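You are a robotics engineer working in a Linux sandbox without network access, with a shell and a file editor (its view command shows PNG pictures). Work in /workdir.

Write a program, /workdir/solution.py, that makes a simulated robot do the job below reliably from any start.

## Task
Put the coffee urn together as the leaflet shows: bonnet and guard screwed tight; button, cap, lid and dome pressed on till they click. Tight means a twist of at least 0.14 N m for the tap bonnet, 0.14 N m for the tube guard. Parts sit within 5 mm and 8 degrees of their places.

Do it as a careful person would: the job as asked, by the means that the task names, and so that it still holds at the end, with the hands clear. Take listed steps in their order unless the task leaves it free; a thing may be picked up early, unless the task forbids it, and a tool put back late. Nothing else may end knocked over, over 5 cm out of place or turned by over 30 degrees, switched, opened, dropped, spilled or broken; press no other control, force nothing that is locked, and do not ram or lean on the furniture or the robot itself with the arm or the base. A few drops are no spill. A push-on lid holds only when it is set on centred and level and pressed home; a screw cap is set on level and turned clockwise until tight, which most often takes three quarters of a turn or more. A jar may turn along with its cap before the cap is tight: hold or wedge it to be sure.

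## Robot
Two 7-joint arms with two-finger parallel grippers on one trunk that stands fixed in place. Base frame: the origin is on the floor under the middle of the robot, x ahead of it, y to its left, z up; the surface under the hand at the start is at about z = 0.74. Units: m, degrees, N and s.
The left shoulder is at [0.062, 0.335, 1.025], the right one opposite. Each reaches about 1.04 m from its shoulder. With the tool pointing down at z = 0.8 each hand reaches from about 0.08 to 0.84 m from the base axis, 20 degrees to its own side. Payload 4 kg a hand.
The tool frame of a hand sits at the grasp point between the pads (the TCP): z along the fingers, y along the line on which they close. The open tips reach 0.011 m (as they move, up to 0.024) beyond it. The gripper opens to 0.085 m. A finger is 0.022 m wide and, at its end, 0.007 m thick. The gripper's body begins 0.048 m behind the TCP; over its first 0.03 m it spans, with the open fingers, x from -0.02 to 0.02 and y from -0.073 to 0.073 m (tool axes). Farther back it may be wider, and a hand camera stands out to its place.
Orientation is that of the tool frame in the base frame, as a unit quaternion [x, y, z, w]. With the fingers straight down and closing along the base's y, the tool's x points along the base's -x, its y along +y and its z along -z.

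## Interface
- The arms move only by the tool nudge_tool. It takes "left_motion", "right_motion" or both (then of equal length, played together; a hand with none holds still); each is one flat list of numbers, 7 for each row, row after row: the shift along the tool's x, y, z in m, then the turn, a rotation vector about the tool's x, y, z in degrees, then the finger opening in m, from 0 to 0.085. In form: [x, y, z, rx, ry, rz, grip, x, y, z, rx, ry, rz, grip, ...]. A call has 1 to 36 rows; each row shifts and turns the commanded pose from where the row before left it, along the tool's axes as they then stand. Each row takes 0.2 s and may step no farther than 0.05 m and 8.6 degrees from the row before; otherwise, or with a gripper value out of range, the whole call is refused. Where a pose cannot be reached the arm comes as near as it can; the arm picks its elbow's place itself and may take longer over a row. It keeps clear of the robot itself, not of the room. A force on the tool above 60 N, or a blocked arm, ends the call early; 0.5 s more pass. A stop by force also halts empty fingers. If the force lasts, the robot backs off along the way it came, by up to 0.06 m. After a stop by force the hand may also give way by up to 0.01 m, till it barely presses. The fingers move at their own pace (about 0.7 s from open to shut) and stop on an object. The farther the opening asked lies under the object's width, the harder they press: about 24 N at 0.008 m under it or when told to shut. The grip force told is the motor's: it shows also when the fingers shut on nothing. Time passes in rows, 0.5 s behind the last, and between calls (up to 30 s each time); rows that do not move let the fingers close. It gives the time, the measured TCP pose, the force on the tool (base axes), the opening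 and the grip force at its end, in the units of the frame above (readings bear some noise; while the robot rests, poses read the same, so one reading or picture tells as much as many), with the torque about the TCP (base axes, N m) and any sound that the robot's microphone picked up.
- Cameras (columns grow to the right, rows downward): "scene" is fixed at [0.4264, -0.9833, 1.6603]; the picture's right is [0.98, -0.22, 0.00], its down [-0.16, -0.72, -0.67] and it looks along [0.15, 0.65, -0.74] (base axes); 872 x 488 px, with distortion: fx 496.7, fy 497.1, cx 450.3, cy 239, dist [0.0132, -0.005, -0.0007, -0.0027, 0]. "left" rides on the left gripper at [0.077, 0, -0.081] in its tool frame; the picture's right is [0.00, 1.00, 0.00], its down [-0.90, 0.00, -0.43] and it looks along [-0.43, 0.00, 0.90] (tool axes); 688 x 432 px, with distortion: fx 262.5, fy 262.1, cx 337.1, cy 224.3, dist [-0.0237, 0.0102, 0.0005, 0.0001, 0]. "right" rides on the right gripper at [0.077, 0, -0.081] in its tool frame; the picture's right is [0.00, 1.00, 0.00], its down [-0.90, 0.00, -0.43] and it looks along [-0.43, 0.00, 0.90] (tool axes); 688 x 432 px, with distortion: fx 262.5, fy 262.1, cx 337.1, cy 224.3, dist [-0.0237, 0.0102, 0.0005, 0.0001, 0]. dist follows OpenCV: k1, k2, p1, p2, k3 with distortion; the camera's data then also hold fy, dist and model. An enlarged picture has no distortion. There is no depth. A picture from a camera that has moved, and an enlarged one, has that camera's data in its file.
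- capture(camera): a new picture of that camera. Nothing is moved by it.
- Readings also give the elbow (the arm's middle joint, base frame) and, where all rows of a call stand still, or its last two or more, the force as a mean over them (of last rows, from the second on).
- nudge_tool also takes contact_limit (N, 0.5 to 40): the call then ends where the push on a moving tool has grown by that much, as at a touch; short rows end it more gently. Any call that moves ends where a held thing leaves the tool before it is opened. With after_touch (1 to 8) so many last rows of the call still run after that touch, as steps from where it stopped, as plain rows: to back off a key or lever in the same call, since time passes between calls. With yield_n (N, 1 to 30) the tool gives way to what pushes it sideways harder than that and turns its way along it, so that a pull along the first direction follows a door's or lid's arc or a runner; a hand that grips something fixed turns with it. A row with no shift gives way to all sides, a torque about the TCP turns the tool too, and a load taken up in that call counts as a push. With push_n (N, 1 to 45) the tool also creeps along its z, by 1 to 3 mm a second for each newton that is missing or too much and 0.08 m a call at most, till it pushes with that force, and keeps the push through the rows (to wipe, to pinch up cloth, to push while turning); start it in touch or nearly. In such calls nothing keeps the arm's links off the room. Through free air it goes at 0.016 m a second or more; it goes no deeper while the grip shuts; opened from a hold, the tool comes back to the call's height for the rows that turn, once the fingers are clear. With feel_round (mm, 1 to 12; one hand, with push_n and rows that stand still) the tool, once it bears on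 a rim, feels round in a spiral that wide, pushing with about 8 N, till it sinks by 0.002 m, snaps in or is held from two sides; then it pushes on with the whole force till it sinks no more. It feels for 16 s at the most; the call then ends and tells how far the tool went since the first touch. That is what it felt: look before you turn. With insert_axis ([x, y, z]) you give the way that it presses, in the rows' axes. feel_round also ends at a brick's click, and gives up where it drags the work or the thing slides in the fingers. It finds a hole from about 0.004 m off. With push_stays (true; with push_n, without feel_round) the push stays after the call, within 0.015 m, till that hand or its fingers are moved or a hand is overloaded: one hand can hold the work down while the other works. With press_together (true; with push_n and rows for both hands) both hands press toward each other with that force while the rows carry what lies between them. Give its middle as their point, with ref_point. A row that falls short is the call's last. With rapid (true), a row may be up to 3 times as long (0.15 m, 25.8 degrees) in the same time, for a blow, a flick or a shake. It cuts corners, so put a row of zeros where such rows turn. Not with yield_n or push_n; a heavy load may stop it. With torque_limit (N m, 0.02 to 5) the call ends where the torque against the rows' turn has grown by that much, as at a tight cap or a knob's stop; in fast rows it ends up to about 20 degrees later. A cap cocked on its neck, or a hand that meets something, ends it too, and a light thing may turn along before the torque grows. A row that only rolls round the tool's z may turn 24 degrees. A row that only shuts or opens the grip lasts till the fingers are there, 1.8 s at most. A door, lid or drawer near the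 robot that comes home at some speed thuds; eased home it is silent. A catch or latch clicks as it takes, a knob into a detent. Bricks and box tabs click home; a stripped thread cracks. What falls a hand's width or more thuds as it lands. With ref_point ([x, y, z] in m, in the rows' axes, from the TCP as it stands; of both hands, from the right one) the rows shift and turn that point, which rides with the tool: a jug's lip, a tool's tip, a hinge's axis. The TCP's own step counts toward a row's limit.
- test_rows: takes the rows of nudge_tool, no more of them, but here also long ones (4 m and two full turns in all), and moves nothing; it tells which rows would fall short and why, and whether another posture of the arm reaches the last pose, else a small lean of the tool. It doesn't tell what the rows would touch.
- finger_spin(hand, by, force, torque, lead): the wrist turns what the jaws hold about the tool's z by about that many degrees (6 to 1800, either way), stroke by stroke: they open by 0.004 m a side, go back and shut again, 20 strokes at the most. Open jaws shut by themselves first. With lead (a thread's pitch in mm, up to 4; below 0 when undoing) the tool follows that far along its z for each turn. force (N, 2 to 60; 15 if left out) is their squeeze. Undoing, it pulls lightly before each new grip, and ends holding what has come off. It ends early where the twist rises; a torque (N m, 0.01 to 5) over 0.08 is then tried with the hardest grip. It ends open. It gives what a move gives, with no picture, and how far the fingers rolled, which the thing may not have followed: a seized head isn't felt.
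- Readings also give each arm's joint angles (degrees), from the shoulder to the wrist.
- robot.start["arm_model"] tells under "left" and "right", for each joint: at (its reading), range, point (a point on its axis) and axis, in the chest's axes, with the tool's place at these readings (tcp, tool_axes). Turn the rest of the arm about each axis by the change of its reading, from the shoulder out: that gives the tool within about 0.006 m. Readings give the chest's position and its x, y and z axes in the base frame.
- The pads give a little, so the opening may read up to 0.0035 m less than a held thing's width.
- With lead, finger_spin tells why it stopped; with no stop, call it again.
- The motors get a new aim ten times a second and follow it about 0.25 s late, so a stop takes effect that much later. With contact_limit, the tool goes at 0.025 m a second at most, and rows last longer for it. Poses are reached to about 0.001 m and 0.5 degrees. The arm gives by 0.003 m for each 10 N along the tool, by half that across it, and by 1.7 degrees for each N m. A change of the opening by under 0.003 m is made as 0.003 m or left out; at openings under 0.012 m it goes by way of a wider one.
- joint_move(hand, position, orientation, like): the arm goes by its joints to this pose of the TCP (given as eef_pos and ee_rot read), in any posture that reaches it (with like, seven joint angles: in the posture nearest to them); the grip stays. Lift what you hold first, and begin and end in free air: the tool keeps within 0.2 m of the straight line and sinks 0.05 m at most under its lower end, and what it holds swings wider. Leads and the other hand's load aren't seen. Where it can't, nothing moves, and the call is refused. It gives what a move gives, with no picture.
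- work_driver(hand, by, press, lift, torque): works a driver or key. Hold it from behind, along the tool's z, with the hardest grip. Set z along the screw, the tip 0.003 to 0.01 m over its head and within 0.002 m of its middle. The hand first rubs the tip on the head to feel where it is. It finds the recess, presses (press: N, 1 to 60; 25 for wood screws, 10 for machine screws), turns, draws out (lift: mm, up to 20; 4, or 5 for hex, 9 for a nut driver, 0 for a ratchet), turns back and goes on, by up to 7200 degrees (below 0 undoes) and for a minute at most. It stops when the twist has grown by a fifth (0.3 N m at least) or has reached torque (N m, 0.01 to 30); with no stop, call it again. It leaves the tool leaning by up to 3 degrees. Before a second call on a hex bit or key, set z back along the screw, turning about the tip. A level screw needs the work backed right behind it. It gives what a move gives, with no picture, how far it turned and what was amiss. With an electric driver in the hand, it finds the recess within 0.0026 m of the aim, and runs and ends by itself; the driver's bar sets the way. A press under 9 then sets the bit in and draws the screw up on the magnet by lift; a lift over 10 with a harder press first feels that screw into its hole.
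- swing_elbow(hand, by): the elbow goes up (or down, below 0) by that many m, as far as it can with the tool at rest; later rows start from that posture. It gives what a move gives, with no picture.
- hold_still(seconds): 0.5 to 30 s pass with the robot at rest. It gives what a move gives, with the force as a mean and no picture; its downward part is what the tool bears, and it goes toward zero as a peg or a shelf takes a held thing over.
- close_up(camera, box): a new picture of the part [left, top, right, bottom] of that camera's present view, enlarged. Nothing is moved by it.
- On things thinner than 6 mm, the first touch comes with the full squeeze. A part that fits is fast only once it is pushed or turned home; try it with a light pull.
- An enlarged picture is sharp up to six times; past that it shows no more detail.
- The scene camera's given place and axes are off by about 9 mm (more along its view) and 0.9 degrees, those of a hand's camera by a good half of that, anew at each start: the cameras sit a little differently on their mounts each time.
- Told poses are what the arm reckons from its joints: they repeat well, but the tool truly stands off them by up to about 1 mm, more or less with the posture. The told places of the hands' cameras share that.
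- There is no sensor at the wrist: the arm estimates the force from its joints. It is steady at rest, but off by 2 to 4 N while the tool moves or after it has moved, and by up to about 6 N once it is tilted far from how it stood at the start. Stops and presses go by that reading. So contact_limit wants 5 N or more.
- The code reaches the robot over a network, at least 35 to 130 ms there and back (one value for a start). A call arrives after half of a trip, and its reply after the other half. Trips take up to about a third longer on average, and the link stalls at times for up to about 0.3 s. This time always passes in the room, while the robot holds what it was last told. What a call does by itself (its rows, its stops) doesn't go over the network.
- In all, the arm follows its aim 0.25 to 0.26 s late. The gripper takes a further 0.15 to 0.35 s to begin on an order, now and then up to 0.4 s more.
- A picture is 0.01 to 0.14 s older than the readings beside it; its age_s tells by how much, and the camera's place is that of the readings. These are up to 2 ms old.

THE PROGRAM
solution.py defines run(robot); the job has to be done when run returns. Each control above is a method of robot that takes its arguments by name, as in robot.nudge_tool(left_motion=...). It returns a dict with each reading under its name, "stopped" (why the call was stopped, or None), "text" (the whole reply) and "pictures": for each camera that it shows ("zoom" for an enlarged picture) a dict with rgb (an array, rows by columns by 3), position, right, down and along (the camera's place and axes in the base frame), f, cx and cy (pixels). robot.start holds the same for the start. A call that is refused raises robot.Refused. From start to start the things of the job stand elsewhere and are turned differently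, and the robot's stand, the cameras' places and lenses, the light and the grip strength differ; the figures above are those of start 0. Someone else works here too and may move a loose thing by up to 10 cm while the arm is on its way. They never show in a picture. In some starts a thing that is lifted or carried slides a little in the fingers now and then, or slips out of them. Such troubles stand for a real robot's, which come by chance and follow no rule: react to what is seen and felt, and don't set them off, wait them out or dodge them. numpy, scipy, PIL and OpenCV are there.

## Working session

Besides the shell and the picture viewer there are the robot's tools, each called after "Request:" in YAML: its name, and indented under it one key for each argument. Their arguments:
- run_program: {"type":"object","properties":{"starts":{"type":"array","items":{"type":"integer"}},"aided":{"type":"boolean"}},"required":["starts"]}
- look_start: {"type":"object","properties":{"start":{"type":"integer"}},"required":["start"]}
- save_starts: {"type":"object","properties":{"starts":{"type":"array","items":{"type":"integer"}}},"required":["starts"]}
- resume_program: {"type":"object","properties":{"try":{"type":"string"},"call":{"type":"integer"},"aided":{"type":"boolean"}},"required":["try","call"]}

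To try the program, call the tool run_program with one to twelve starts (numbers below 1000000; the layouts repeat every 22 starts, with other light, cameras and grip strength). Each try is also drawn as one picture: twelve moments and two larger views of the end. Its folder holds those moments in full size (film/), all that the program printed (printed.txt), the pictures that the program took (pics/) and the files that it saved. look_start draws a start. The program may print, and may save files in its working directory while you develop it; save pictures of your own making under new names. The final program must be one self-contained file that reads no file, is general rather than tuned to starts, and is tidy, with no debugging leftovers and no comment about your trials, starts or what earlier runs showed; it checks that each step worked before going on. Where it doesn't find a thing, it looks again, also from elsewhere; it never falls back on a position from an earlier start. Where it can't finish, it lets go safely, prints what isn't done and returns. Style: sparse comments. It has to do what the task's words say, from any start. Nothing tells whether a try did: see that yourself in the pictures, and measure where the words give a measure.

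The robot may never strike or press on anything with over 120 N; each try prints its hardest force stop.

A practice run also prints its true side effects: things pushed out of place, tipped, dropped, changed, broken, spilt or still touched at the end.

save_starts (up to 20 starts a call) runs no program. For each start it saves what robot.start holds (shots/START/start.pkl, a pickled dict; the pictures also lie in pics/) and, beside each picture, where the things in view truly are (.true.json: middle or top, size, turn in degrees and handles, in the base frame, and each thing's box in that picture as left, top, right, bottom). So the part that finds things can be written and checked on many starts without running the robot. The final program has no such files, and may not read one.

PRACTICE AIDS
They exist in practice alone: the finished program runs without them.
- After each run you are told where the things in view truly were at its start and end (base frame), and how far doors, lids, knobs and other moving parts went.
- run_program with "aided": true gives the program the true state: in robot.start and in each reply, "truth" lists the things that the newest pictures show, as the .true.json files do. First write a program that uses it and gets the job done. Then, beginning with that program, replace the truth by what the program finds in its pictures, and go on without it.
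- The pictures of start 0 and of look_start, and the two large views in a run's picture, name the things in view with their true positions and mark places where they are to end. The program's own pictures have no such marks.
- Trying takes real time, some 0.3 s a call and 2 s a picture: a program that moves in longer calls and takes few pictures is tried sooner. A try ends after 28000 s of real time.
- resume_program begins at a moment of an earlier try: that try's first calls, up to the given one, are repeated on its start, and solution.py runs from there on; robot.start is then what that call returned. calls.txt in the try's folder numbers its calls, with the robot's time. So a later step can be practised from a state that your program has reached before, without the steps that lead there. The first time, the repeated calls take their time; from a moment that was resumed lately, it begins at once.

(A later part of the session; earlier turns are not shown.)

View /workdir/w/m1.png

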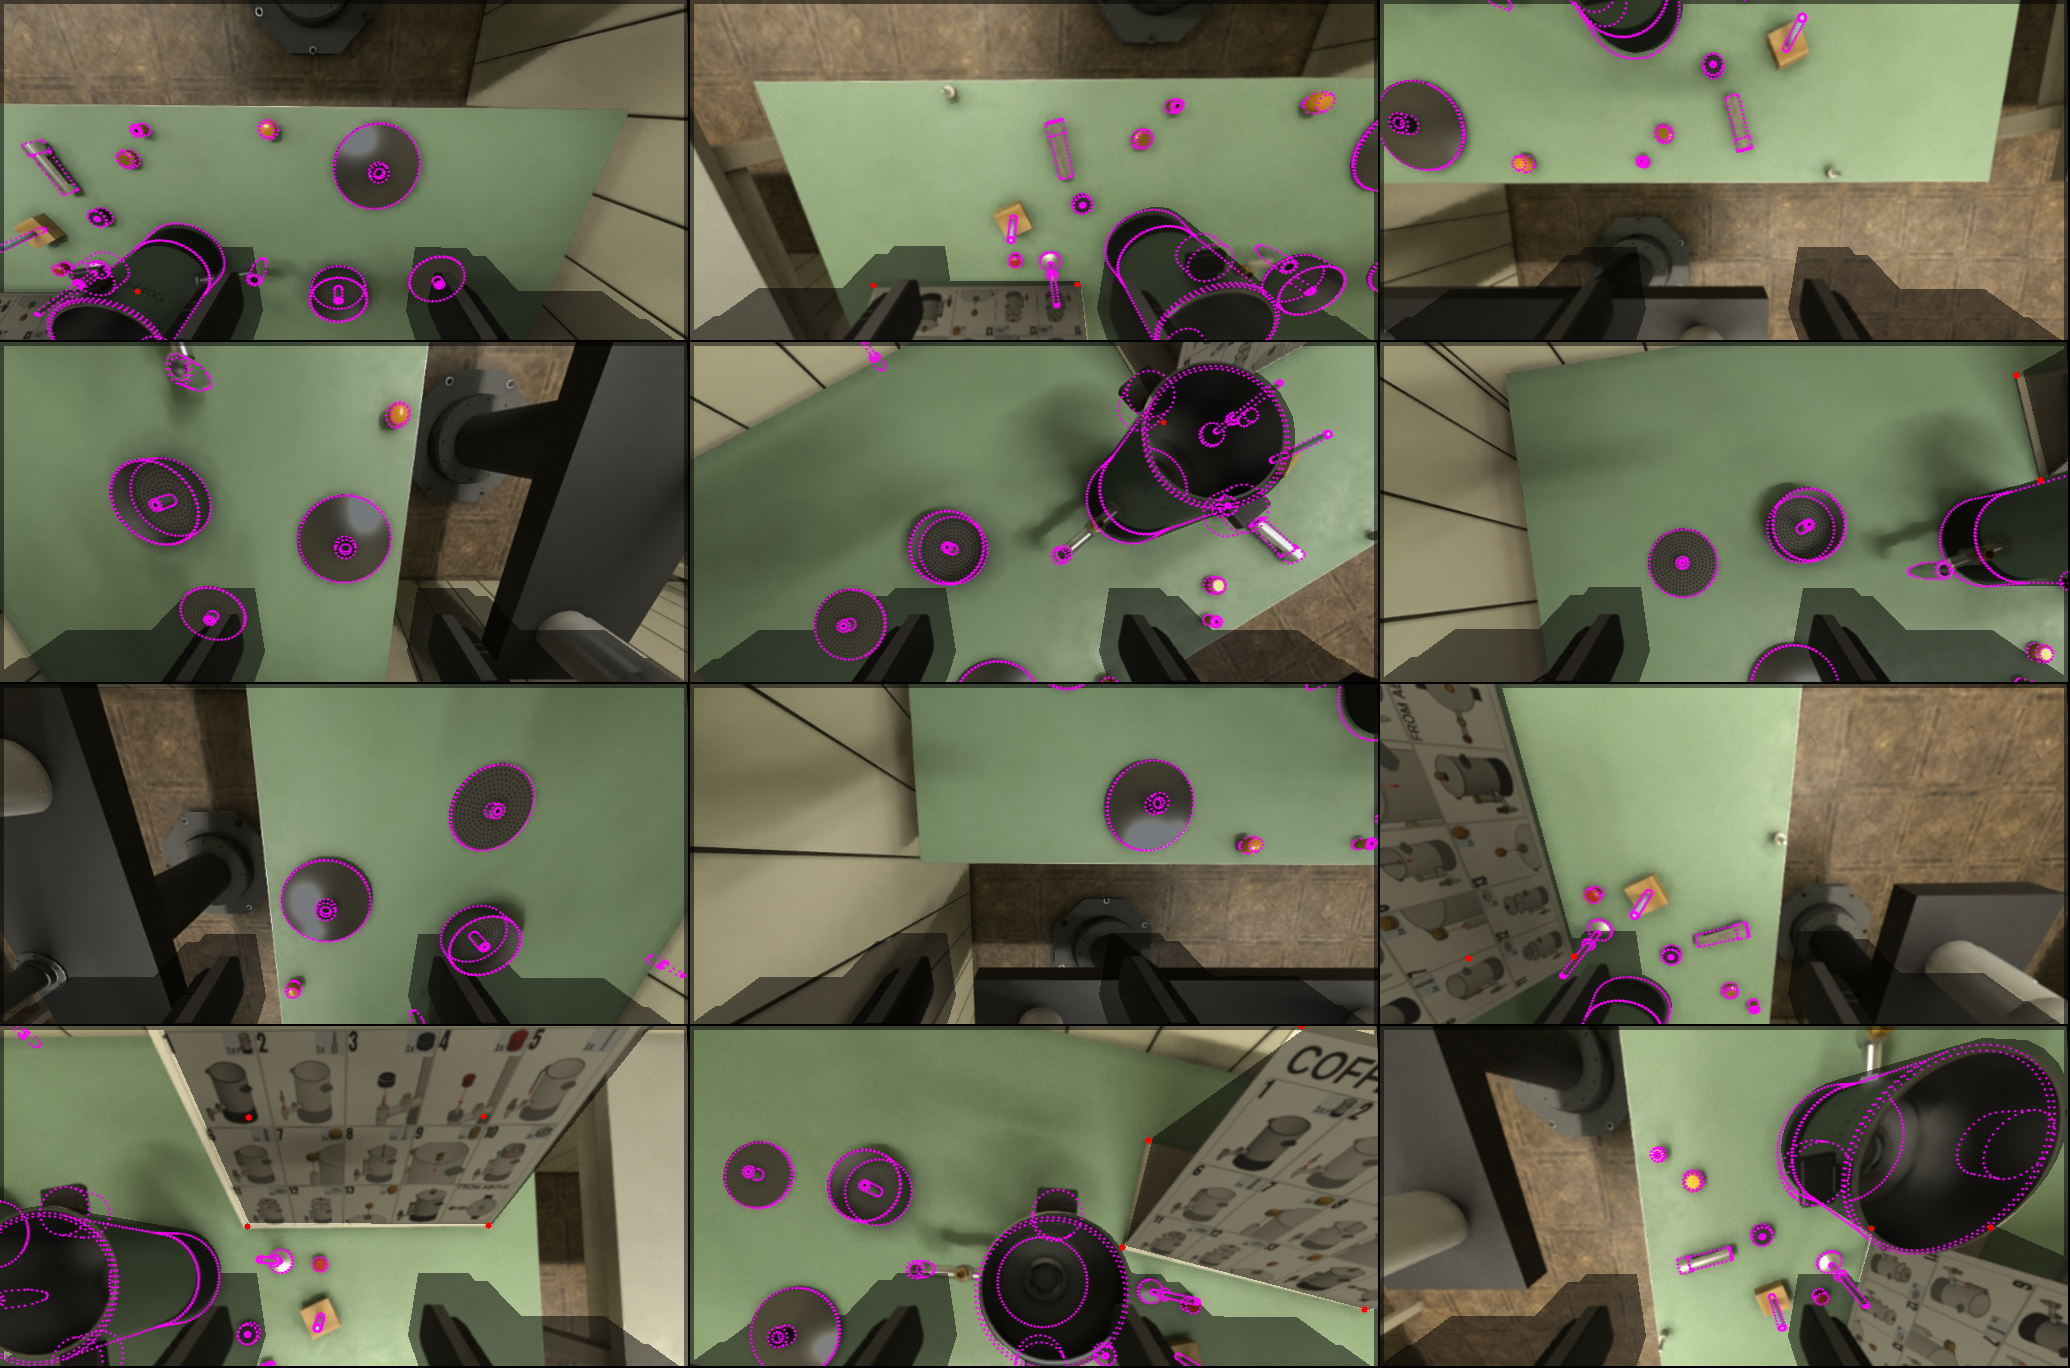

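```bash
cd /workdir; ls; ls src w; wc -l src/*.py; cat src/a_geometry.py
```

```text
pics
runs
shots
solution.py
src
start0
w
src:
a_geometry.py
b_parts.py
c_vision.py

w:
base.py
cal.py
col.py
dev.py
lay.py
leaf.png
leaf.py
m1.png
m2.png
m3.png
m4.npy
meas.py
meas2.py
mont.py
ortho.py
pk.py
plan_view.py
sc0.png
sc12.png
sc16.png
sc4.png
sc8.png
shapes.py
sv.py
t_survey.py
vis.py
  245 src/a_geometry.py
   56 src/b_parts.py
  353 src/c_vision.py
  654 total
"""Puts the coffee urn together in the leaflet's order, guided by the two hand cameras.

A hand pose is [x, y, z, yaw, tilt]: yaw is the bearing of the hand's camera side, and a
positive tilt leans the fingers toward that side. Profiles and heights over the table are in mm.
"""
from functools import cached_property, lru_cache
from itertools import product

import cv2
import numpy as np
from scipy.sparse.csgraph import dijkstra
from scipy.spatial.transform import Rotation

MM = 0.001
TABLE = 0.74
UP = np.array([0.0, 0.0, 1.0])
FINGERTIP = 0.0235
UPPER_ARM, FOREARM, WRIST = 0.4208, 0.3143, 0.3095


class Setback(Exception):
    """A step went wrong in a way that a fresh attempt may mend."""


# ---------------------------------------------------------------- geometry

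def norm(v):
    return np.sqrt((v * v).sum(-1))


def unit(v):
    return v / np.maximum(norm(v), 1e-12)[..., None]


def wrap(degrees):
    return (degrees + 180) % 360 - 180


def heading(degrees):
    a = np.radians(degrees)
    return np.stack([np.cos(a), np.sin(a), 0 * a], -1)


def bearing(v):
    return np.degrees(np.arctan2(v[..., 1], v[..., 0]))


def turn(vector):
    return cv2.Rodrigues(np.asarray(vector, float))[0]


def leaning(yaw, lean):
    """The unit vector that leans from the vertical toward a bearing."""
    return heading(yaw) * np.sin(np.radians(lean)) + UP * np.cos(np.radians(lean))


def axes_along(axis):
    return turn(heading(bearing(axis) + 90) * np.arccos(np.clip(axis[2], -1, 1)))


def frames(poses):
    """The tool's axes, as columns, for hand poses."""
    ahead, tilt = heading(poses[..., 3]), np.radians(poses[..., 4:])
    x, z = ahead * np.cos(tilt) + UP * np.sin(tilt), ahead * np.sin(tilt) - UP * np.cos(tilt)
    return np.stack([x, np.cross(z, x), z], -1)


def shifted(pose, by):
    return pose + np.r_[by, 0, 0]


def between(a, b, step, angle):
    """Evenly spaced poses after a, up to b."""
    count = int(max(norm(b[:3] - a[:3]) / step, norm(b[3:] - a[3:]) / angle)) + 1
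    return a + (b - a) * (np.arange(count)[:, None] + 1) / count


def grid(*ranges):
    return np.stack(np.meshgrid(*ranges, indexing='ij'), -1).reshape(-1, len(ranges))


class Shape:
    """A solid of revolution; its (radius, height) profile runs with the material on its left."""
    CELL, PAD = 0.0005, 0.04

    def __init__(self, profile, colour='steel'):
        self.profile, self.colour = np.array(profile, float) * MM, colour
        self.radius, self.height = self.profile.max(0)
        self.sides = np.diff(self.profile, axis=0)
        self.normals = unit(self.sides)[:, ::-1] * [1, -1]
        size = np.int32(np.array([self.height + 2 * self.PAD, self.radius + self.PAD]) / self.CELL)
        outside = np.ones(size, np.uint8)
        cv2.fillPoly(outside, [np.int32(np.round((self.profile + [0, self.PAD]) / self.CELL))], 0)
        self.field = cv2.distanceTransform(outside, cv2.DIST_L2, 5) * self.CELL

    def distance(self, points):
        rows = np.clip((points[..., 2] + self.PAD) / self.CELL + 0.5, 0, self.field.shape[0] - 1)
        columns = np.minimum(norm(points[..., :2]) / self.CELL + 0.5, self.field.shape[1] - 1)
        return self.field[rows.astype(int), columns.astype(int)]

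    def surface(self, count):
        """Points spread evenly over the outer faces, with their normals."""
        share = (np.arange(12) + 0.5) / 12
        spots = (self.profile[:-1, None] + self.sides[:, None] * share[:, None]).reshape(-1, 2)
        outer = (self.normals[:, 0] > -0.5) | (self.profile[1:, 0] > 0.03)
        area = np.cumsum(spots[:, 0] * np.repeat(norm(self.sides) * outer, 12))
        chosen = np.searchsorted(area, (np.arange(count) + 0.5) / count * area[-1])
        out, normals = heading(np.arange(count) * 137.508), self.normals[chosen // 12]
        return out * spots[chosen, :1] + UP * spots[chosen, 1:], out * normals[:, :1] + UP * normals[:, 1:]

    def halo(self, gap):
        """Points just outside the convex hull, with their normals."""
        normals = np.array([leaning(a + 11 * (b % 2), b) for a, b in grid(range(0, 360, 22), range(15, 180, 25))])
        reach = np.c_[norm(normals[:, :2]), normals[:, 2]] @ self.profile.T
        corner = self.profile[(reach + np.random.default_rng(0).uniform(0, 3 * MM, reach.shape)).argmax(1)]
        return heading(bearing(normals)) * corner[:, :1] + UP * corner[:, 1:] + normals * gap, normals

    def hides(self, points, eye):
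        """Whether the solid lies between each point and the eye."""
        ray = unit(eye - points)
        rise = np.where(np.abs(ray[:, 2:]) < 1e-3, 1e-3, ray[:, 2:])
        (r, z), (dr, dz) = self.profile[:-1].T, self.sides.T
        t, dt = (z - points[:, 2:]) / rise, dz / rise
        x, y = points[:, :1] + t * ray[:, :1], points[:, 1:2] + t * ray[:, 1:2]
        dx, dy = dt * ray[:, :1], dt * ray[:, 1:2]
        a, b, c = dx * dx + dy * dy - dr * dr + 1e-18, x * dx + y * dy - r * dr, x * x + y * y - r * r
        square = b * b - a * c
        hit = False
        for sign in (-1, 1):
            u = (sign * np.sqrt(np.maximum(square, 0)) - b) / a
            hit = hit | ((square > 0) & (u >= 0) & (u <= 1) & (t + u * dt > 0))
        return hit.any(1)

    def outline(self, eye, step):
        """Points and tangents of the creases and silhouettes that the eye sees."""
        found = []
        for (r, z), below, above in zip(self.profile[1:-1], self.normals, self.normals[1:]):
            out = heading(np.linspace(0, 360, int(np.clip(2 * np.pi * r / step, 12, 160)), endpoint=False))
            points = out * r + UP * z
            first, second = (((eye - points) * (out * n[0] + UP * n[1])).sum(1) > 0 for n in (below, above))
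            keep = first != second if below @ above > 0.8 else first | second
            n = unit(below + above)
            found.append(np.c_[points, -out[:, 1], out[:, 0], out[:, 2], out * n[0] + UP * n[1]][keep])
        for (r, z), side, n in zip(self.profile, self.sides, self.normals):
            graze = (r * n[0] - (eye[2] - z) * n[1]) / (norm(eye[:2]) * n[0] + 1e-12)
            count = int(norm(side) / step)
            if n[0] > 0.2 and abs(graze) < 1 and count:
                share = (np.arange(count)[:, None] + 0.5) / count
                for out in heading(bearing(eye) + np.degrees(np.arccos(graze)) * np.array([-1, 1])):
                    along = out * side[0] + UP * side[1]
                    found.append(np.c_[out * r + UP * z + share * along,
                                       np.tile(np.r_[unit(along), out * n[0] + UP * n[1]], (count, 1))])
        found = np.vstack(found)
        found = found[~self.hides(found[:, :3] + found[:, 6:] * 1e-4, eye)]
        return found[:, :3], found[:, 3:6]

    def rest(self, lean):
        """The height of the base over the table when the axis leans by this much."""
        lean = np.radians(lean)
        return (self.profile[:, 0] * np.sin(lean) - self.profile[:, 1] * np.cos(lean)).max()


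class Thing:
    def __init__(self, shape, base=None, axis=UP):
        self.shape, self.base, self.axis = shape, base, axis

    @property
    def centre(self):
        return self.base + self.axis * self.shape.height / 2

    @property
    def extent(self):
        return np.hypot(self.shape.radius, self.shape.height / 2)

    @property
    def lean(self):
        return np.degrees(np.arccos(np.clip(self.axis[2], -1, 1)))

    def local(self, points):
        return (points - self.base) @ axes_along(self.axis)

    def distance(self, points):
        return self.shape.distance(self.local(points))

    def hides(self, points, eye):
        return self.shape.hides(self.local(points), self.local(eye))

    def hull(self):
        return self.base + self.shape.halo(0)[0] @ axes_along(self.axis).T

    def outline(self, eye, step):
        points, tangents = self.shape.outline(self.local(eye), step)
        axes = axes_along(self.axis)
        return self.base + points @ axes.T, tangents @ axes.T

    def copy(self):
        return Thing(self.shape, self.base.copy(), self.axis.copy())


class Leaflet:
    """A card that leans back from its foot; ahead points from the foot to behind it."""
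    WIDTH, DEPTH, HEIGHT, SLOPE = 0.42, 0.195, 0.265, 0.577

    def __init__(self, foot, yaw):
        self.foot, self.axes = foot, turn(UP * np.radians(yaw))

    def distance(self, points):
        ahead, side, up = np.moveaxis((points - self.foot) @ self.axes, -1, 0)
        front = (up * self.SLOPE - ahead) / np.hypot(1, self.SLOPE)
        return np.maximum.reduce([front, np.abs(side) - self.WIDTH / 2, ahead - self.DEPTH, up - self.HEIGHT])

    def hull(self):
        section = [(0, 0), (self.DEPTH, 0), (self.HEIGHT * self.SLOPE, self.HEIGHT)]
        corners = np.array([(a, side * self.WIDTH / 2, up) for a, up in section for side in (-1, 1)])
        return self.foot + corners @ self.axes.T


def hand_boxes(opening):
    """The gripper as boxes (low corner, high corner) in the tool frame."""
    inner = opening / 2 / MM
    back = np.interp(opening, [0.03, 0.05, 0.085], [0, 2, 12.5])
    wide = np.interp(opening, [0.03, 0.085], [65, 73])
    finger = [(11, inner, inner + 8, 17 - back, 23.5 - back), (11, inner, inner + 13, -15 - back, 17 - back),
              (14, inner, inner + 22, -27 - back, -15 - back)]
    for near, far in ((-27, -38), (-38, -49), (-49, -62)):
        finger.append((19, inner, min(wide, np.interp(-far + 2 * back, [25, 70], [inner + 22, wide])), far, near))
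    boxes = [((-x, min(s * a, s * b), low), (x, max(s * a, s * b), high))
             for x, a, b, low, high in finger for s in (-1, 1)]
    boxes += [((-20, -30, -62), (20, 30, -48)), ((-22, -wide, -100), (22, wide, -62)),
              ((-38, -38, -140), (38, 38, -85)), ((38, -16, -115), (98, 16, -80)),
              ((-54, -18, -118), (-38, 18, -80)), ((-46, -46, -170), (80, 46, -140)),
              ((-44, -44, -360), (44, 44, -170))]
    return np.array(boxes) * MM


@lru_cache(None)
def hand_points(opening):
    points = []
    for low, high in hand_boxes(opening):
        step = np.interp(-high[2], [0.02, 0.06, 0.17], [0.008, 0.016, 0.035])
        box = grid(*(np.linspace(a, b, int((b - a) / step) + 2) for a, b in zip(low, high)))
        points.append(box[(np.isclose(box, low) | np.isclose(box, high)).any(1)])
    return np.vstack(points)
```

```bash
cd /workdir; cat src/b_parts.py; cat src/c_vision.py
```

```text
# ---------------------------------------------------------------- the urn and its parts

BODY = Shape([(0, 0), (77, 0), (71, 55), (70, 55), (70, 202), (71, 202), (71, 205), (68, 205), (68, 50), (0, 50)])
TAP = Shape([(0, 47), (6, 47), (11.5, 68), (11.5, 104), (8.5, 104), (8.5, 78), (0, 78)])
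SOCKET = Shape([(0, 72), (12.5, 72), (12.5, 96), (8, 96), (8, 108), (5.5, 108), (5.5, 96), (0, 96)], 'gold')
PIPE = Shape([(0, 0), (9, 0), (9, 92), (0, 92)])
HANDLE = Shape([(0, 150), (26, 150), (26, 176), (0, 176)], 'black')
HOLDER = Shape([(0, 0), (34, 0), (34, 22), (0, 22)], 'wood')
PARKED_HAND = Shape([(0, 0), (75, 0), (100, 90), (100, 200), (60, 200), (60, 400), (0, 400)])
SITES = {'well': 0.0, 'socket': 0.112, 'tap': 0.172}


class Part(Thing):
    """width and hold: the grip's width and the fingertips' height on the part.

    clear, meet and seat: the height of its bottom where it clears the work, engages and is home.
    """

    def __init__(self, name, colour, profile, width, hold, site, clear, meet, seat, finish='set'):
        super().__init__(Shape(profile, colour))
        self.name, self.site, self.finish = name, site, finish
        self.width, self.hold = width * MM, hold * MM
        self.clear, self.meet, self.seat = (TABLE + z * MM for z in (clear, meet, seat))
        self.fitted = False


def parts_list():
    return [
        Part('plunger', 'steel', [(0, 0), (6.8, 0), (8, 2), (8, 20), (3.5, 20), (3.5, 48), (2.3, 50), (0, 50)],
             7, 30, 'tap', 104, 104, 78),
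        Part('bonnet', 'black', [(4.2, 15), (4.2, 9), (11.9, 9), (11.9, 0), (15.6, 0), (16.3, 0.6), (16.3, 14.3),
                                 (15.7, 15), (4.2, 15), (4.2, 14)], 32.6, 3, 'tap', 128, 119, 95.5, 'screw'),
        Part('button', 'red', [(0, 10), (3.9, 10), (3.9, 0), (10.4, 0), (11, 0.6), (11, 10), (12, 12), (12, 16),
                               (8, 19), (0, 19)], 24, 5, 'tap', 128, 128, 118, 'press'),
        Part('sight tube', 'blue', [(0, 0), (3.8, 0), (5, 1.5), (5, 84.5), (4.5, 85), (0, 85)],
             10, 63, 'socket', 108, 108, 96),
        Part('guard', 'steel', [(8.6, 88), (8.6, 0), (13, 0), (13, 18), (11, 18), (11, 88), (8.6, 88), (8.6, 87)],
             22, 72, 'socket', 181, 108, 96, 'screw'),
        Part('cap', 'gold', [(0, 8), (11.5, 8), (11.5, 0), (14.1, 0), (14.7, 0.6), (14.6, 12), (11, 15), (0, 15)],
             29.2, 3, 'socket', 184, 184, 176, 'press'),
        Part('stem', 'steel', [(0, 0), (18.3, 0), (20, 2), (20, 6.7), (4, 15.2), (4, 49), (9, 49), (9, 52), (4, 52),
                               (4, 125.7), (2.5, 128), (0, 128)], 8, 108, 'well', 205, 68, 56),
        Part('sleeve', 'gold', [(4.6, 20), (4.6, 0), (8.3, 0), (8.85, 0.6), (8.85, 19.4), (8.3, 20), (4.6, 20),
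                                (4.6, 19)], 18, 8, 'well', 205, 184, 108),
        Part('basket', 'steel', [(4.5, 40), (4.5, 0), (56, 0), (58, 2), (58, 40), (56.7, 40), (56.7, 3), (8, 3),
                                 (8, 40), (4.5, 40), (4.5, 39)], 16, 22, 'well', 205, 184, 128),
        Part('spreader', 'steel', [(4.5, 19), (4.5, 0), (58, 0), (58, 3), (9.5, 3), (9.5, 19), (4.5, 19), (4.5, 18)],
             19.3, 6, 'well', 205, 184, 168),
        Part('lid', 'steel', [(0, 8), (64, 8), (64, 0), (66.5, 0), (68, 2), (68, 7), (73, 7), (73, 10), (50, 20),
                              (15, 25.3), (15, 40), (8.2, 40), (8.2, 30), (0, 30)],
             30, 28, 'well', 205, 205, 198, 'press'),
        Part('dome', 'orange', [(0, 0), (6.5, 0), (7.5, 1.5), (7.5, 8), (11.7, 8), (14, 12.3), (14, 22), (11, 28),
                                (0, 28)], 28, 11, 'well', 238, 238, 230, 'press'),
    ]


# ---------------------------------------------------------------- vision

# Centre and spread of log(R/G), log(B/G) and log(G), each relative to the table's.
COLOURS = {
    'table': [(0, 0, -0.2), (0.05, 0.07, 0.9)],
    'steel': [(0.18, 0.14, 0.2), (0.055, 0.15, 0.9)],
    'black': [(0.16, 0.14, -1.7), (0.14, 0.22, 1.0)],
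    'paper': [(0.2, 0.04, 0.3), (0.07, 0.13, 0.7)],
    'red': [(1.2, 0.05, -0.7), (0.55, 0.25, 1.2)],
    'orange': [(0.58, -0.8, -0.1), (0.09, 0.45, 0.8)],
    'gold': [(0.36, -1.1, -0.4), (0.1, 0.6, 1.3)],
    'wood': [(0.37, -0.22, -0.2), (0.08, 0.14, 0.8)],
    'blue': [(-0.03, 0.2, 0), (0.07, 0.08, 0.7)],
}
SHADE = {name: index for index, name in enumerate(COLOURS)}


class View:
    """A picture from a hand's camera, or the prospect of one when rgb is None."""

    def __init__(self, arm, lens, position, axes, opening, rgb=None):
        self.arm, self.rgb, self.told = arm, rgb, (lens['position'], lens['axes'])
        self.f, self.middle, self.size = lens['f'], np.array([lens['cx'], lens['cy']]) - 0.5, lens['size']
        self.remount()
        self.open = np.zeros(self.size[::-1], np.uint8)
        self.open[4:-4, 4:-4] = 1
        margin = 1.2 * MM if arm.calibrated else 7 * MM
        for low, high in hand_boxes(opening)[:14]:
            self.cover(position + grid(*zip(low - margin, high + margin)) @ axes.T)

    def remount(self):
        position, axes = self.told
        self.eye, self.axes = position + axes @ self.arm.mount[:3], axes @ turn(self.arm.mount[3:])

    def project(self, points):
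        seen = (points - self.eye) @ self.axes
        return self.f * seen[..., :2] / np.maximum(seen[..., 2:], 0.005) + self.middle

    def cover(self, points):
        corners = np.int32(np.clip(self.project(points), -20000, 20000))
        cv2.fillConvexPoly(self.open, cv2.convexHull(corners), 0)

    def pixels(self, points):
        spots = np.clip(self.project(points) + 0.5, 0, np.array(self.size) - 1).astype(np.int32)
        return spots[..., 1], spots[..., 0]

    def scale(self, point):
        """Metres per pixel."""
        return max((point - self.eye) @ self.axes[:, 2], 0.03) / self.f

    @cached_property
    def shades(self):
        """For each of the colours, how well each pixel matches it."""
        light = np.log(cv2.GaussianBlur(self.rgb.astype(np.float32), (0, 0), 0.7) + 4)
        hue = np.dstack([light[..., 0] - light[..., 1], light[..., 2] - light[..., 1], light[..., 1]])
        green = (hue[..., 0] < -0.05) & (hue[..., 1] < -0.1) & (hue[..., 2] > 4)
        hue -= np.median(hue[green], 0) if green.mean() > 0.02 else np.float32([-0.14, -0.23, 5])
        misfit = [np.maximum.reduce([np.abs(channel - m) / s for channel, m, s in zip(cv2.split(hue), *colour)])
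                  for colour in COLOURS.values()]
        return np.exp(-2 * np.maximum(np.array(misfit) - 0.8, 0) ** 2).astype(np.float16)

    @cached_property
    def slopes(self):
        lab = cv2.cvtColor(self.rgb.astype(np.float32) / 255, cv2.COLOR_RGB2Lab) * np.float32([1, 1.5, 1.5])
        lab = cv2.GaussianBlur(lab, (0, 0), 0.9)
        return cv2.Sobel(lab, -1, 1, 0) / 8, cv2.Sobel(lab, -1, 0, 1) / 8

    @cached_property
    def grain(self):
        """The direction of edges, as doubled angles, whatever their strength."""
        x, y = self.slopes
        xx, xy, yy = (x * x).sum(2), (x * y).sum(2), (y * y).sum(2)
        return cv2.GaussianBlur(np.dstack([xx - yy, 2 * xy]) / (xx + yy + 2)[..., None], (0, 0), 1.3)

    def outline(self, things, others=(), spacing=5):
        """The visible edge points of things, their image normals, and the share that is visible."""
        step = spacing * self.scale(things[0].centre)
        points, tangents, own = [], [], 0
        for thing in things:
            p, t = thing.outline(self.eye, step)
            keep = np.ones(len(p), bool)
            for other in things:
                if other is not thing:
                    keep &= ~other.hides(p + unit(self.eye - p) * MM, self.eye)
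            points.append(p[keep])
            tangents.append(t[keep])
        points, tangents = np.vstack(points), np.vstack(tangents)
        keep = self.open[self.pixels(points)] > 0
        sight = unit(things[0].centre - self.eye)
        for other in others:
            if norm(np.cross(other.centre - self.eye, sight)) < other.extent + things[0].extent:
                keep &= ~other.hides(points + unit(self.eye - points) * MM, self.eye)
        points, tangents = points[keep], tangents[keep]
        along = unit(self.project(points + tangents * 1e-4) - self.project(points))
        return points, along[:, ::-1] * [1, -1], keep.mean()

    def edges(self, spots, normals, window):
        """The offset to the likeliest edge along each normal, in pixels, and its weight."""
        steps = np.arange(-window - 0.5, window + 0.6, 0.5)
        line = np.float32(spots[:, None] + normals[:, None] * steps[:, None])
        x, y = (cv2.remap(s, line, None, cv2.INTER_CUBIC, borderMode=cv2.BORDER_REPLICATE) for s in self.slopes)
        nx, ny = normals[:, None, :1], normals[:, None, 1:]
        across, along = norm(x * nx + y * ny), norm(x * ny - y * nx)[:, 1:-1]
        before, peak, after = across[:, :-2], across[:, 1:-1], across[:, 2:]
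        merit = (peak > before) * (peak >= after) * (peak > 2 * along) * (peak > 0.6) * peak / (peak + 3)
        best = np.arange(len(spots)), (merit * np.exp(-(steps[1:-1] / window) ** 2)).argmax(1)
        before, peak, after = before[best], peak[best], after[best]
        offset = steps[1:-1][best[1]] + 0.25 * (before - after) / np.minimum(before - 2 * peak + after, -1e-9)
        return np.where(merit[best] > 0, offset, 0), (merit[best] > 0) * peak / (peak + 1.5)

    def likely_shifts(self, points, normals, reach, count):
        """Image shifts, within reach, that lay an outline on edges of the right direction; and how well."""
        radius = max(2, int(reach / self.scale(points.mean(0))))
        steps = np.arange(-radius, radius + 1, 1 + radius // 35)
        shifts, thin = grid(steps, steps), slice(None, None, 1 + len(points) // 200)
        nx, ny = normals[thin].T
        grain = cv2.remap(self.grain, np.float32(self.project(points[thin]) + shifts[:, None]), None, cv2.INTER_LINEAR)
        score = np.float32((grain[..., 0] * (nx * nx - ny * ny) + grain[..., 1] * 2 * nx * ny).mean(1))
        peaks = np.flatnonzero(score == cv2.dilate(score.reshape(len(steps), -1), np.ones((5, 5))).ravel())
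        return shifts[peaks[np.argsort(-score[peaks])[:count]]], score.max()

    def pull(self, points, normals):
        """How far each point's image moves along its normal per metre that the point moves."""
        seen = (points - self.eye) @ self.axes
        inward = -(normals * seen[:, :2]).sum(1) / seen[:, 2]
        return np.c_[normals, inward] @ self.axes.T * self.f / seen[:, 2:]


def robust_solve(slopes, offsets, weights, drift, tolerance):
    """A step, in units of each unknown's prior spread, that outliers do not sway."""
    step, w = np.zeros(len(drift)), weights
    for _ in range(6):
        step = np.linalg.solve(slopes.T @ (slopes * w[:, None]) + np.eye(len(drift)), slopes.T @ (offsets * w) - drift)
        w = weights / (1 + ((offsets - slopes @ step) / tolerance) ** 2)
    return step


def fit(view, things, freedom, others=(), reach=0.0, pivot=None):
    """Copies of things, moved together onto the picture's edges, and the quality of that fit.

    Each row of freedom is a shift and a turn about the pivot, as large as its expected spread.
    """
    freedom, pivot = np.array(freedom, float), things[0].centre if pivot is None else pivot
    points, normals, _ = view.outline(things, others)
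    if len(points) < 12:
        return things, 0.0
    size = view.scale(things[0].centre)
    tolerance = 0.5 + 0.15 * MM / size

    def moved(amount):
        motion = amount @ freedom
        spin = turn(motion[3:])
        return [Thing(t.shape, pivot + motion[:3] + spin @ (t.base - pivot), spin @ t.axis) for t in things]

    def slopes(p, n):
        pull = view.pull(p, n)
        return np.c_[pull, np.cross(p - pivot, pull)] @ freedom.T

    starts = [np.zeros(len(freedom))]
    for shift in view.likely_shifts(points, normals, reach, 3)[0] if reach else ():
        weights = np.full(len(points), 20 / len(points))
        starts.append(robust_solve(slopes(points, normals), normals @ shift, weights, starts[0], 10))
    best = things, 0.0
    for amount in starts:
        for window in (5, 4, 3, 2, 2):
            p, n, _ = view.outline(moved(amount), others)
            if len(p) < max(12, len(points) / 3):
                break
            offsets, weights = view.edges(view.project(p), n, window)
            quality = (weights * np.exp(-(offsets / (1.5 * tolerance)) ** 2)).mean()
            weights = weights * 20 / len(p) / tolerance ** 2
            amount = amount + robust_solve(slopes(p, n), offsets, weights, amount, tolerance)
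        else:
            if quality > best[1] + 0.01:
                best = moved(amount), quality
    return best


def calibrate(arms, views, things):
    """Adjusts the cameras' mounts and the things' places so that all views agree."""
    spread = np.r_[np.tile([4 * MM] * 3 + [0.008] * 3, len(arms)), [10 * MM] * 2 * len(things)]
    drift = np.zeros(len(spread))
    for window in (None, None, 3, 2.5, 2, 2):
        slopes, offsets, weights = [], [], []
        for view, (index, thing) in product(views, enumerate(things)):
            if not view.open[view.pixels(thing.centre)]:
                continue
            points, normals, share = view.outline([thing], spacing=3)
            if share < 0.7 or len(points) < 12:
                continue
            if window:
                offset, weight = view.edges(view.project(points), normals, window)
            else:
                reach = 0.005 if drift.any() else 0.013
                offset, weight = normals @ view.likely_shifts(points, normals, reach, 1)[0][0], np.ones(len(points))
            pull, slope = view.pull(points, normals), np.zeros((len(points), len(spread)))
            camera, own = 6 * arms.index(view.arm), 6 * len(arms) + 2 * index
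            slope[:, camera:camera + 3] = -pull @ view.axes
            slope[:, camera + 3:camera + 6] = -np.cross(points - view.eye, pull) @ view.axes
            slope[:, own:own + 2] = pull[:, :2]
            slopes.append(slope * spread)
            offsets.append(offset)
            weights.append(weight * 12 / len(points))
        step = robust_solve(np.vstack(slopes), np.concatenate(offsets), np.concatenate(weights), drift,
                            0.6 if window else 1.5)
        drift += step
        change = step * spread
        for arm, motion in zip(arms, change[:6 * len(arms)].reshape(-1, 6)):
            arm.mount, arm.calibrated = arm.mount + motion, True
        for thing, motion in zip(things, change[6 * len(arms):].reshape(-1, 2)):
            thing.base = thing.base + np.r_[motion, 0]
        for view in views:
            view.remount()


def colour_match(views, points, colour):
    """The mean match to a colour of each set of points, over the views that show them."""
    total, count = 0, 3.0
    for view in views:
        rows, columns = view.pixels(points)
        shown = view.open[rows, columns]
        total = total + (view.shades[SHADE[colour], rows, columns] * shown).sum(-1, dtype=np.float32)
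        count = count + shown.sum(-1)
    return total / count


def likeness(view, shape, axis, bases):
    """How much the picture looks like the shape, alone on the table, at each base; and if it is in view."""
    axes = axes_along(axis)
    toward = unit(view.eye - bases - axis * shape.height / 2)
    points, normals = (v @ axes.T for v in shape.surface(90))
    facing = toward @ normals.T
    weight = np.maximum(facing, 0)
    if shape.colour == 'steel':
        weight *= np.where(2 * facing * normals[:, 2] > toward[:, 2:], 1, 0.15)  # else it mirrors the table
    rows, columns = view.pixels(bases[:, None] + points)
    shown = weight * view.open[rows, columns]
    inside = (shown * view.shades[SHADE[shape.colour], rows, columns]).sum(1) / (shown.sum(1) + 1e-6)
    visible = shown.sum(1) > 0.7 * weight.sum(1)
    points, normals = (v @ axes.T for v in shape.halo(2 * MM + 1.5 * view.scale(bases.mean(0))))
    rows, columns = view.pixels(bases[:, None] + points)
    shown = np.exp(-(toward @ normals.T / 0.25) ** 2) * view.open[rows, columns]
    around = np.maximum(view.shades[0, rows, columns], 0.4 * (1 - view.shades[SHADE[shape.colour], rows, columns]))
    return inside * ((shown * around).sum(1) / (shown.sum(1) + 1e-6)) ** 2, visible


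def edge_match(views, thing, slack):
    """The mean match of a thing's outline to the edges near it, over the views that show it."""
    scores = []
    for view in views:
        if view.open[view.pixels(thing.centre)]:
            points, normals, share = view.outline([thing], spacing=3)
            if share > 0.6 and len(points) > 11:
                scores.append(max(0, view.likely_shifts(points, normals, slack, 1)[1]))
    return sum(scores) / (len(scores) + 0.5)


def scan(views, shape, leans, area, slack, known=(), lift=0.0):
    """The best guesses at where the shape stands or lies in an area, as (score, thing)."""
    step = np.clip(shape.radius / 5, 3 * MM, 6 * MM)
    xs, ys = np.arange(area[0], area[1], step), np.arange(area[2], area[3], step)
    cells = grid(xs, ys, [TABLE + lift])
    anchor = shape.surface(60)[0][:, 2].mean()

    def widened(values, by):
        kernel = np.ones((2 * int(by / step + 0.5) + 1,) * 2, np.uint8)
        return cv2.dilate(np.float32(values).reshape(len(xs), -1), kernel).ravel()

    vacant = np.all([thing.distance(cells + UP * 3 * MM) > shape.radius / 2 for thing in known], 0)
    guesses = []
    for lean in leans:
        centres = cells + UP * (shape.rest(lean) + anchor * np.cos(np.radians(lean)))
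        hint = widened(colour_match(views, centres[:, None], shape.colour), slack + shape.radius / 2) * vacant
        seeds = np.argsort(-hint)[:min(4000, (hint > 0.08).sum())]
        for yaw in range(0, 360, 15 if shape.height > 0.04 else 30) if 0 < lean < 180 else (0,):
            axis = leaning(yaw, lean)
            bases, total, count = centres - axis * anchor, 0, np.full(len(cells), 0.7)
            for view in views:
                some = seeds[view.open[view.pixels(centres[seeds])] > 0]
                if len(some):
                    score, shown = np.zeros(len(cells)), np.zeros(len(cells), bool)
                    score[some], shown[some] = likeness(view, shape, axis, bases[some])
                    total = total + (0.7 * widened(score * shown, slack) + 0.3 * score) * shown
                    count += shown
            score = total / count
            for _ in range(4):
                best = score.argmax()
                guesses.append((score[best], Thing(shape, bases[best], axis)))
                score[norm(cells - cells[best]) < shape.radius + 0.015] = 0
    guesses = sorted(guesses, key=lambda guess: -guess[0])[:8 + 8 * len(leans)]
    guesses = [(score * edge_match(views, thing, slack + step), thing) for score, thing in guesses if score > 0.05]
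    return sorted(guesses, key=lambda guess: -guess[0])


def find_table(views):
    """The table's top as (near, far, right, left)."""
    xs, ys = np.arange(0.2, 1.3, 0.005), np.arange(-1.1, 0.9, 0.005)
    cells = np.c_[grid(xs, ys), np.full(len(xs) * len(ys), TABLE)]
    green = np.uint8(colour_match(views, cells[:, None], 'table') > 0.2).reshape(len(xs), -1)
    _, labels, sizes, _ = cv2.connectedComponentsWithStats(cv2.morphologyEx(green, cv2.MORPH_OPEN, np.ones((7, 7))))
    if len(sizes) < 2:
        raise Setback('the table is not in view')
    top = cells[labels.ravel() == 1 + sizes[1:, cv2.CC_STAT_AREA].argmax()]
    return np.percentile(top[:, :2], [0.5, 99.5], axis=0).T.ravel()


def find_urn(views, area):
    """The urn's foot, from its black base, its dark inside and its rim; and how sure that is."""
    feet = grid(np.arange(area[0] + 0.06, area[1] - 0.06, 0.005), np.arange(area[2], area[3], 0.005), [TABLE])
    ring = heading(np.arange(0, 360, 15.0))
    dark = (colour_match(views, feet[:, None] + ring[::3] * 0.065 + UP * 0.02, 'black')
            * colour_match(views, feet[:, None] + ring[::3] * 0.055 + UP * 0.205, 'black'))
    keep = np.argsort(-dark)[:3000]
    feet, score, count = feet[keep], 0, 20.0
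    for view in views:
        rim = feet[:, None] + ring * 0.07 + UP * 0.205
        along = unit(view.project(rim + np.cross(UP, ring) * 1e-4) - view.project(rim))
        rows, columns = view.pixels(rim)
        grain, shown = cv2.GaussianBlur(view.grain, (0, 0), 4)[rows, columns], view.open[rows, columns]
        match = grain[..., 0] * (along[..., 1] ** 2 - along[..., 0] ** 2) - grain[..., 1] * 2 * along.prod(-1)
        score, count = score + (match * shown).sum(1), count + shown.sum(1)
    score = score / count * np.sqrt(dark[keep])
    return feet[score.argmax()], score.max()


def tap_bearing(views, foot):
    yaws = np.arange(0.0, 360)
    ahead, side = heading(yaws)[:, None], heading(yaws + 90)[:, None]
    pad = grid([-0.013, 0, 0.013], [-0.097, -0.085, 0.085, 0.097])
    handles = foot + ahead * pad[:, :1] + side * pad[:, 1:] + UP * 0.168
    socket = foot + ahead * SITES['socket'] + heading(np.arange(0, 360, 60.0)) * 0.005 + UP * 0.102
    pipe = foot + ahead * np.linspace(0.13, 0.18, 8)[:, None] + UP * 0.087
    return yaws[(colour_match(views, handles, 'black') + colour_match(views, socket, 'gold')
                 + colour_match(views, pipe, 'steel')).argmax()]


def find_leaflet(views, area):
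    """The leaflet, from paper just inside its face's edges and table just outside them."""
    across, up = np.linspace(-1, 1, 7) * (Leaflet.WIDTH / 2 - 0.012), np.linspace(0.01, 0.2, 5)
    face = np.array([(z * Leaflet.SLOPE, y, z) for y in across for z in up if z < 0.02 or abs(y) > 0.19])
    beside = np.array([(-0.012, y, 0) for y in across] + [(0.012, y, 0) for y in across[[0, -1]] * 1.12] * 2)
    best = 0, None
    feet = grid(np.arange(area[0] + 0.2, area[1] - 0.12, 0.012), np.arange(area[2], area[3], 0.012), [TABLE])
    feet = feet[colour_match(views, feet[:, None] + face[face[:, 1] == 0] + [0.02, 0, 0.035], 'paper') > 0.15]
    for yaw in range(-60, 61, 4) if len(feet) else ():
        axes = turn(UP * np.radians(yaw))
        score = (colour_match(views, feet[:, None] + face @ axes.T, 'paper')
                 * colour_match(views, feet[:, None] + beside @ axes.T, 'table'))
        if score.max() > best[0]:
            best = score.max(), Leaflet(feet[score.argmax()], yaw)
    return best
```

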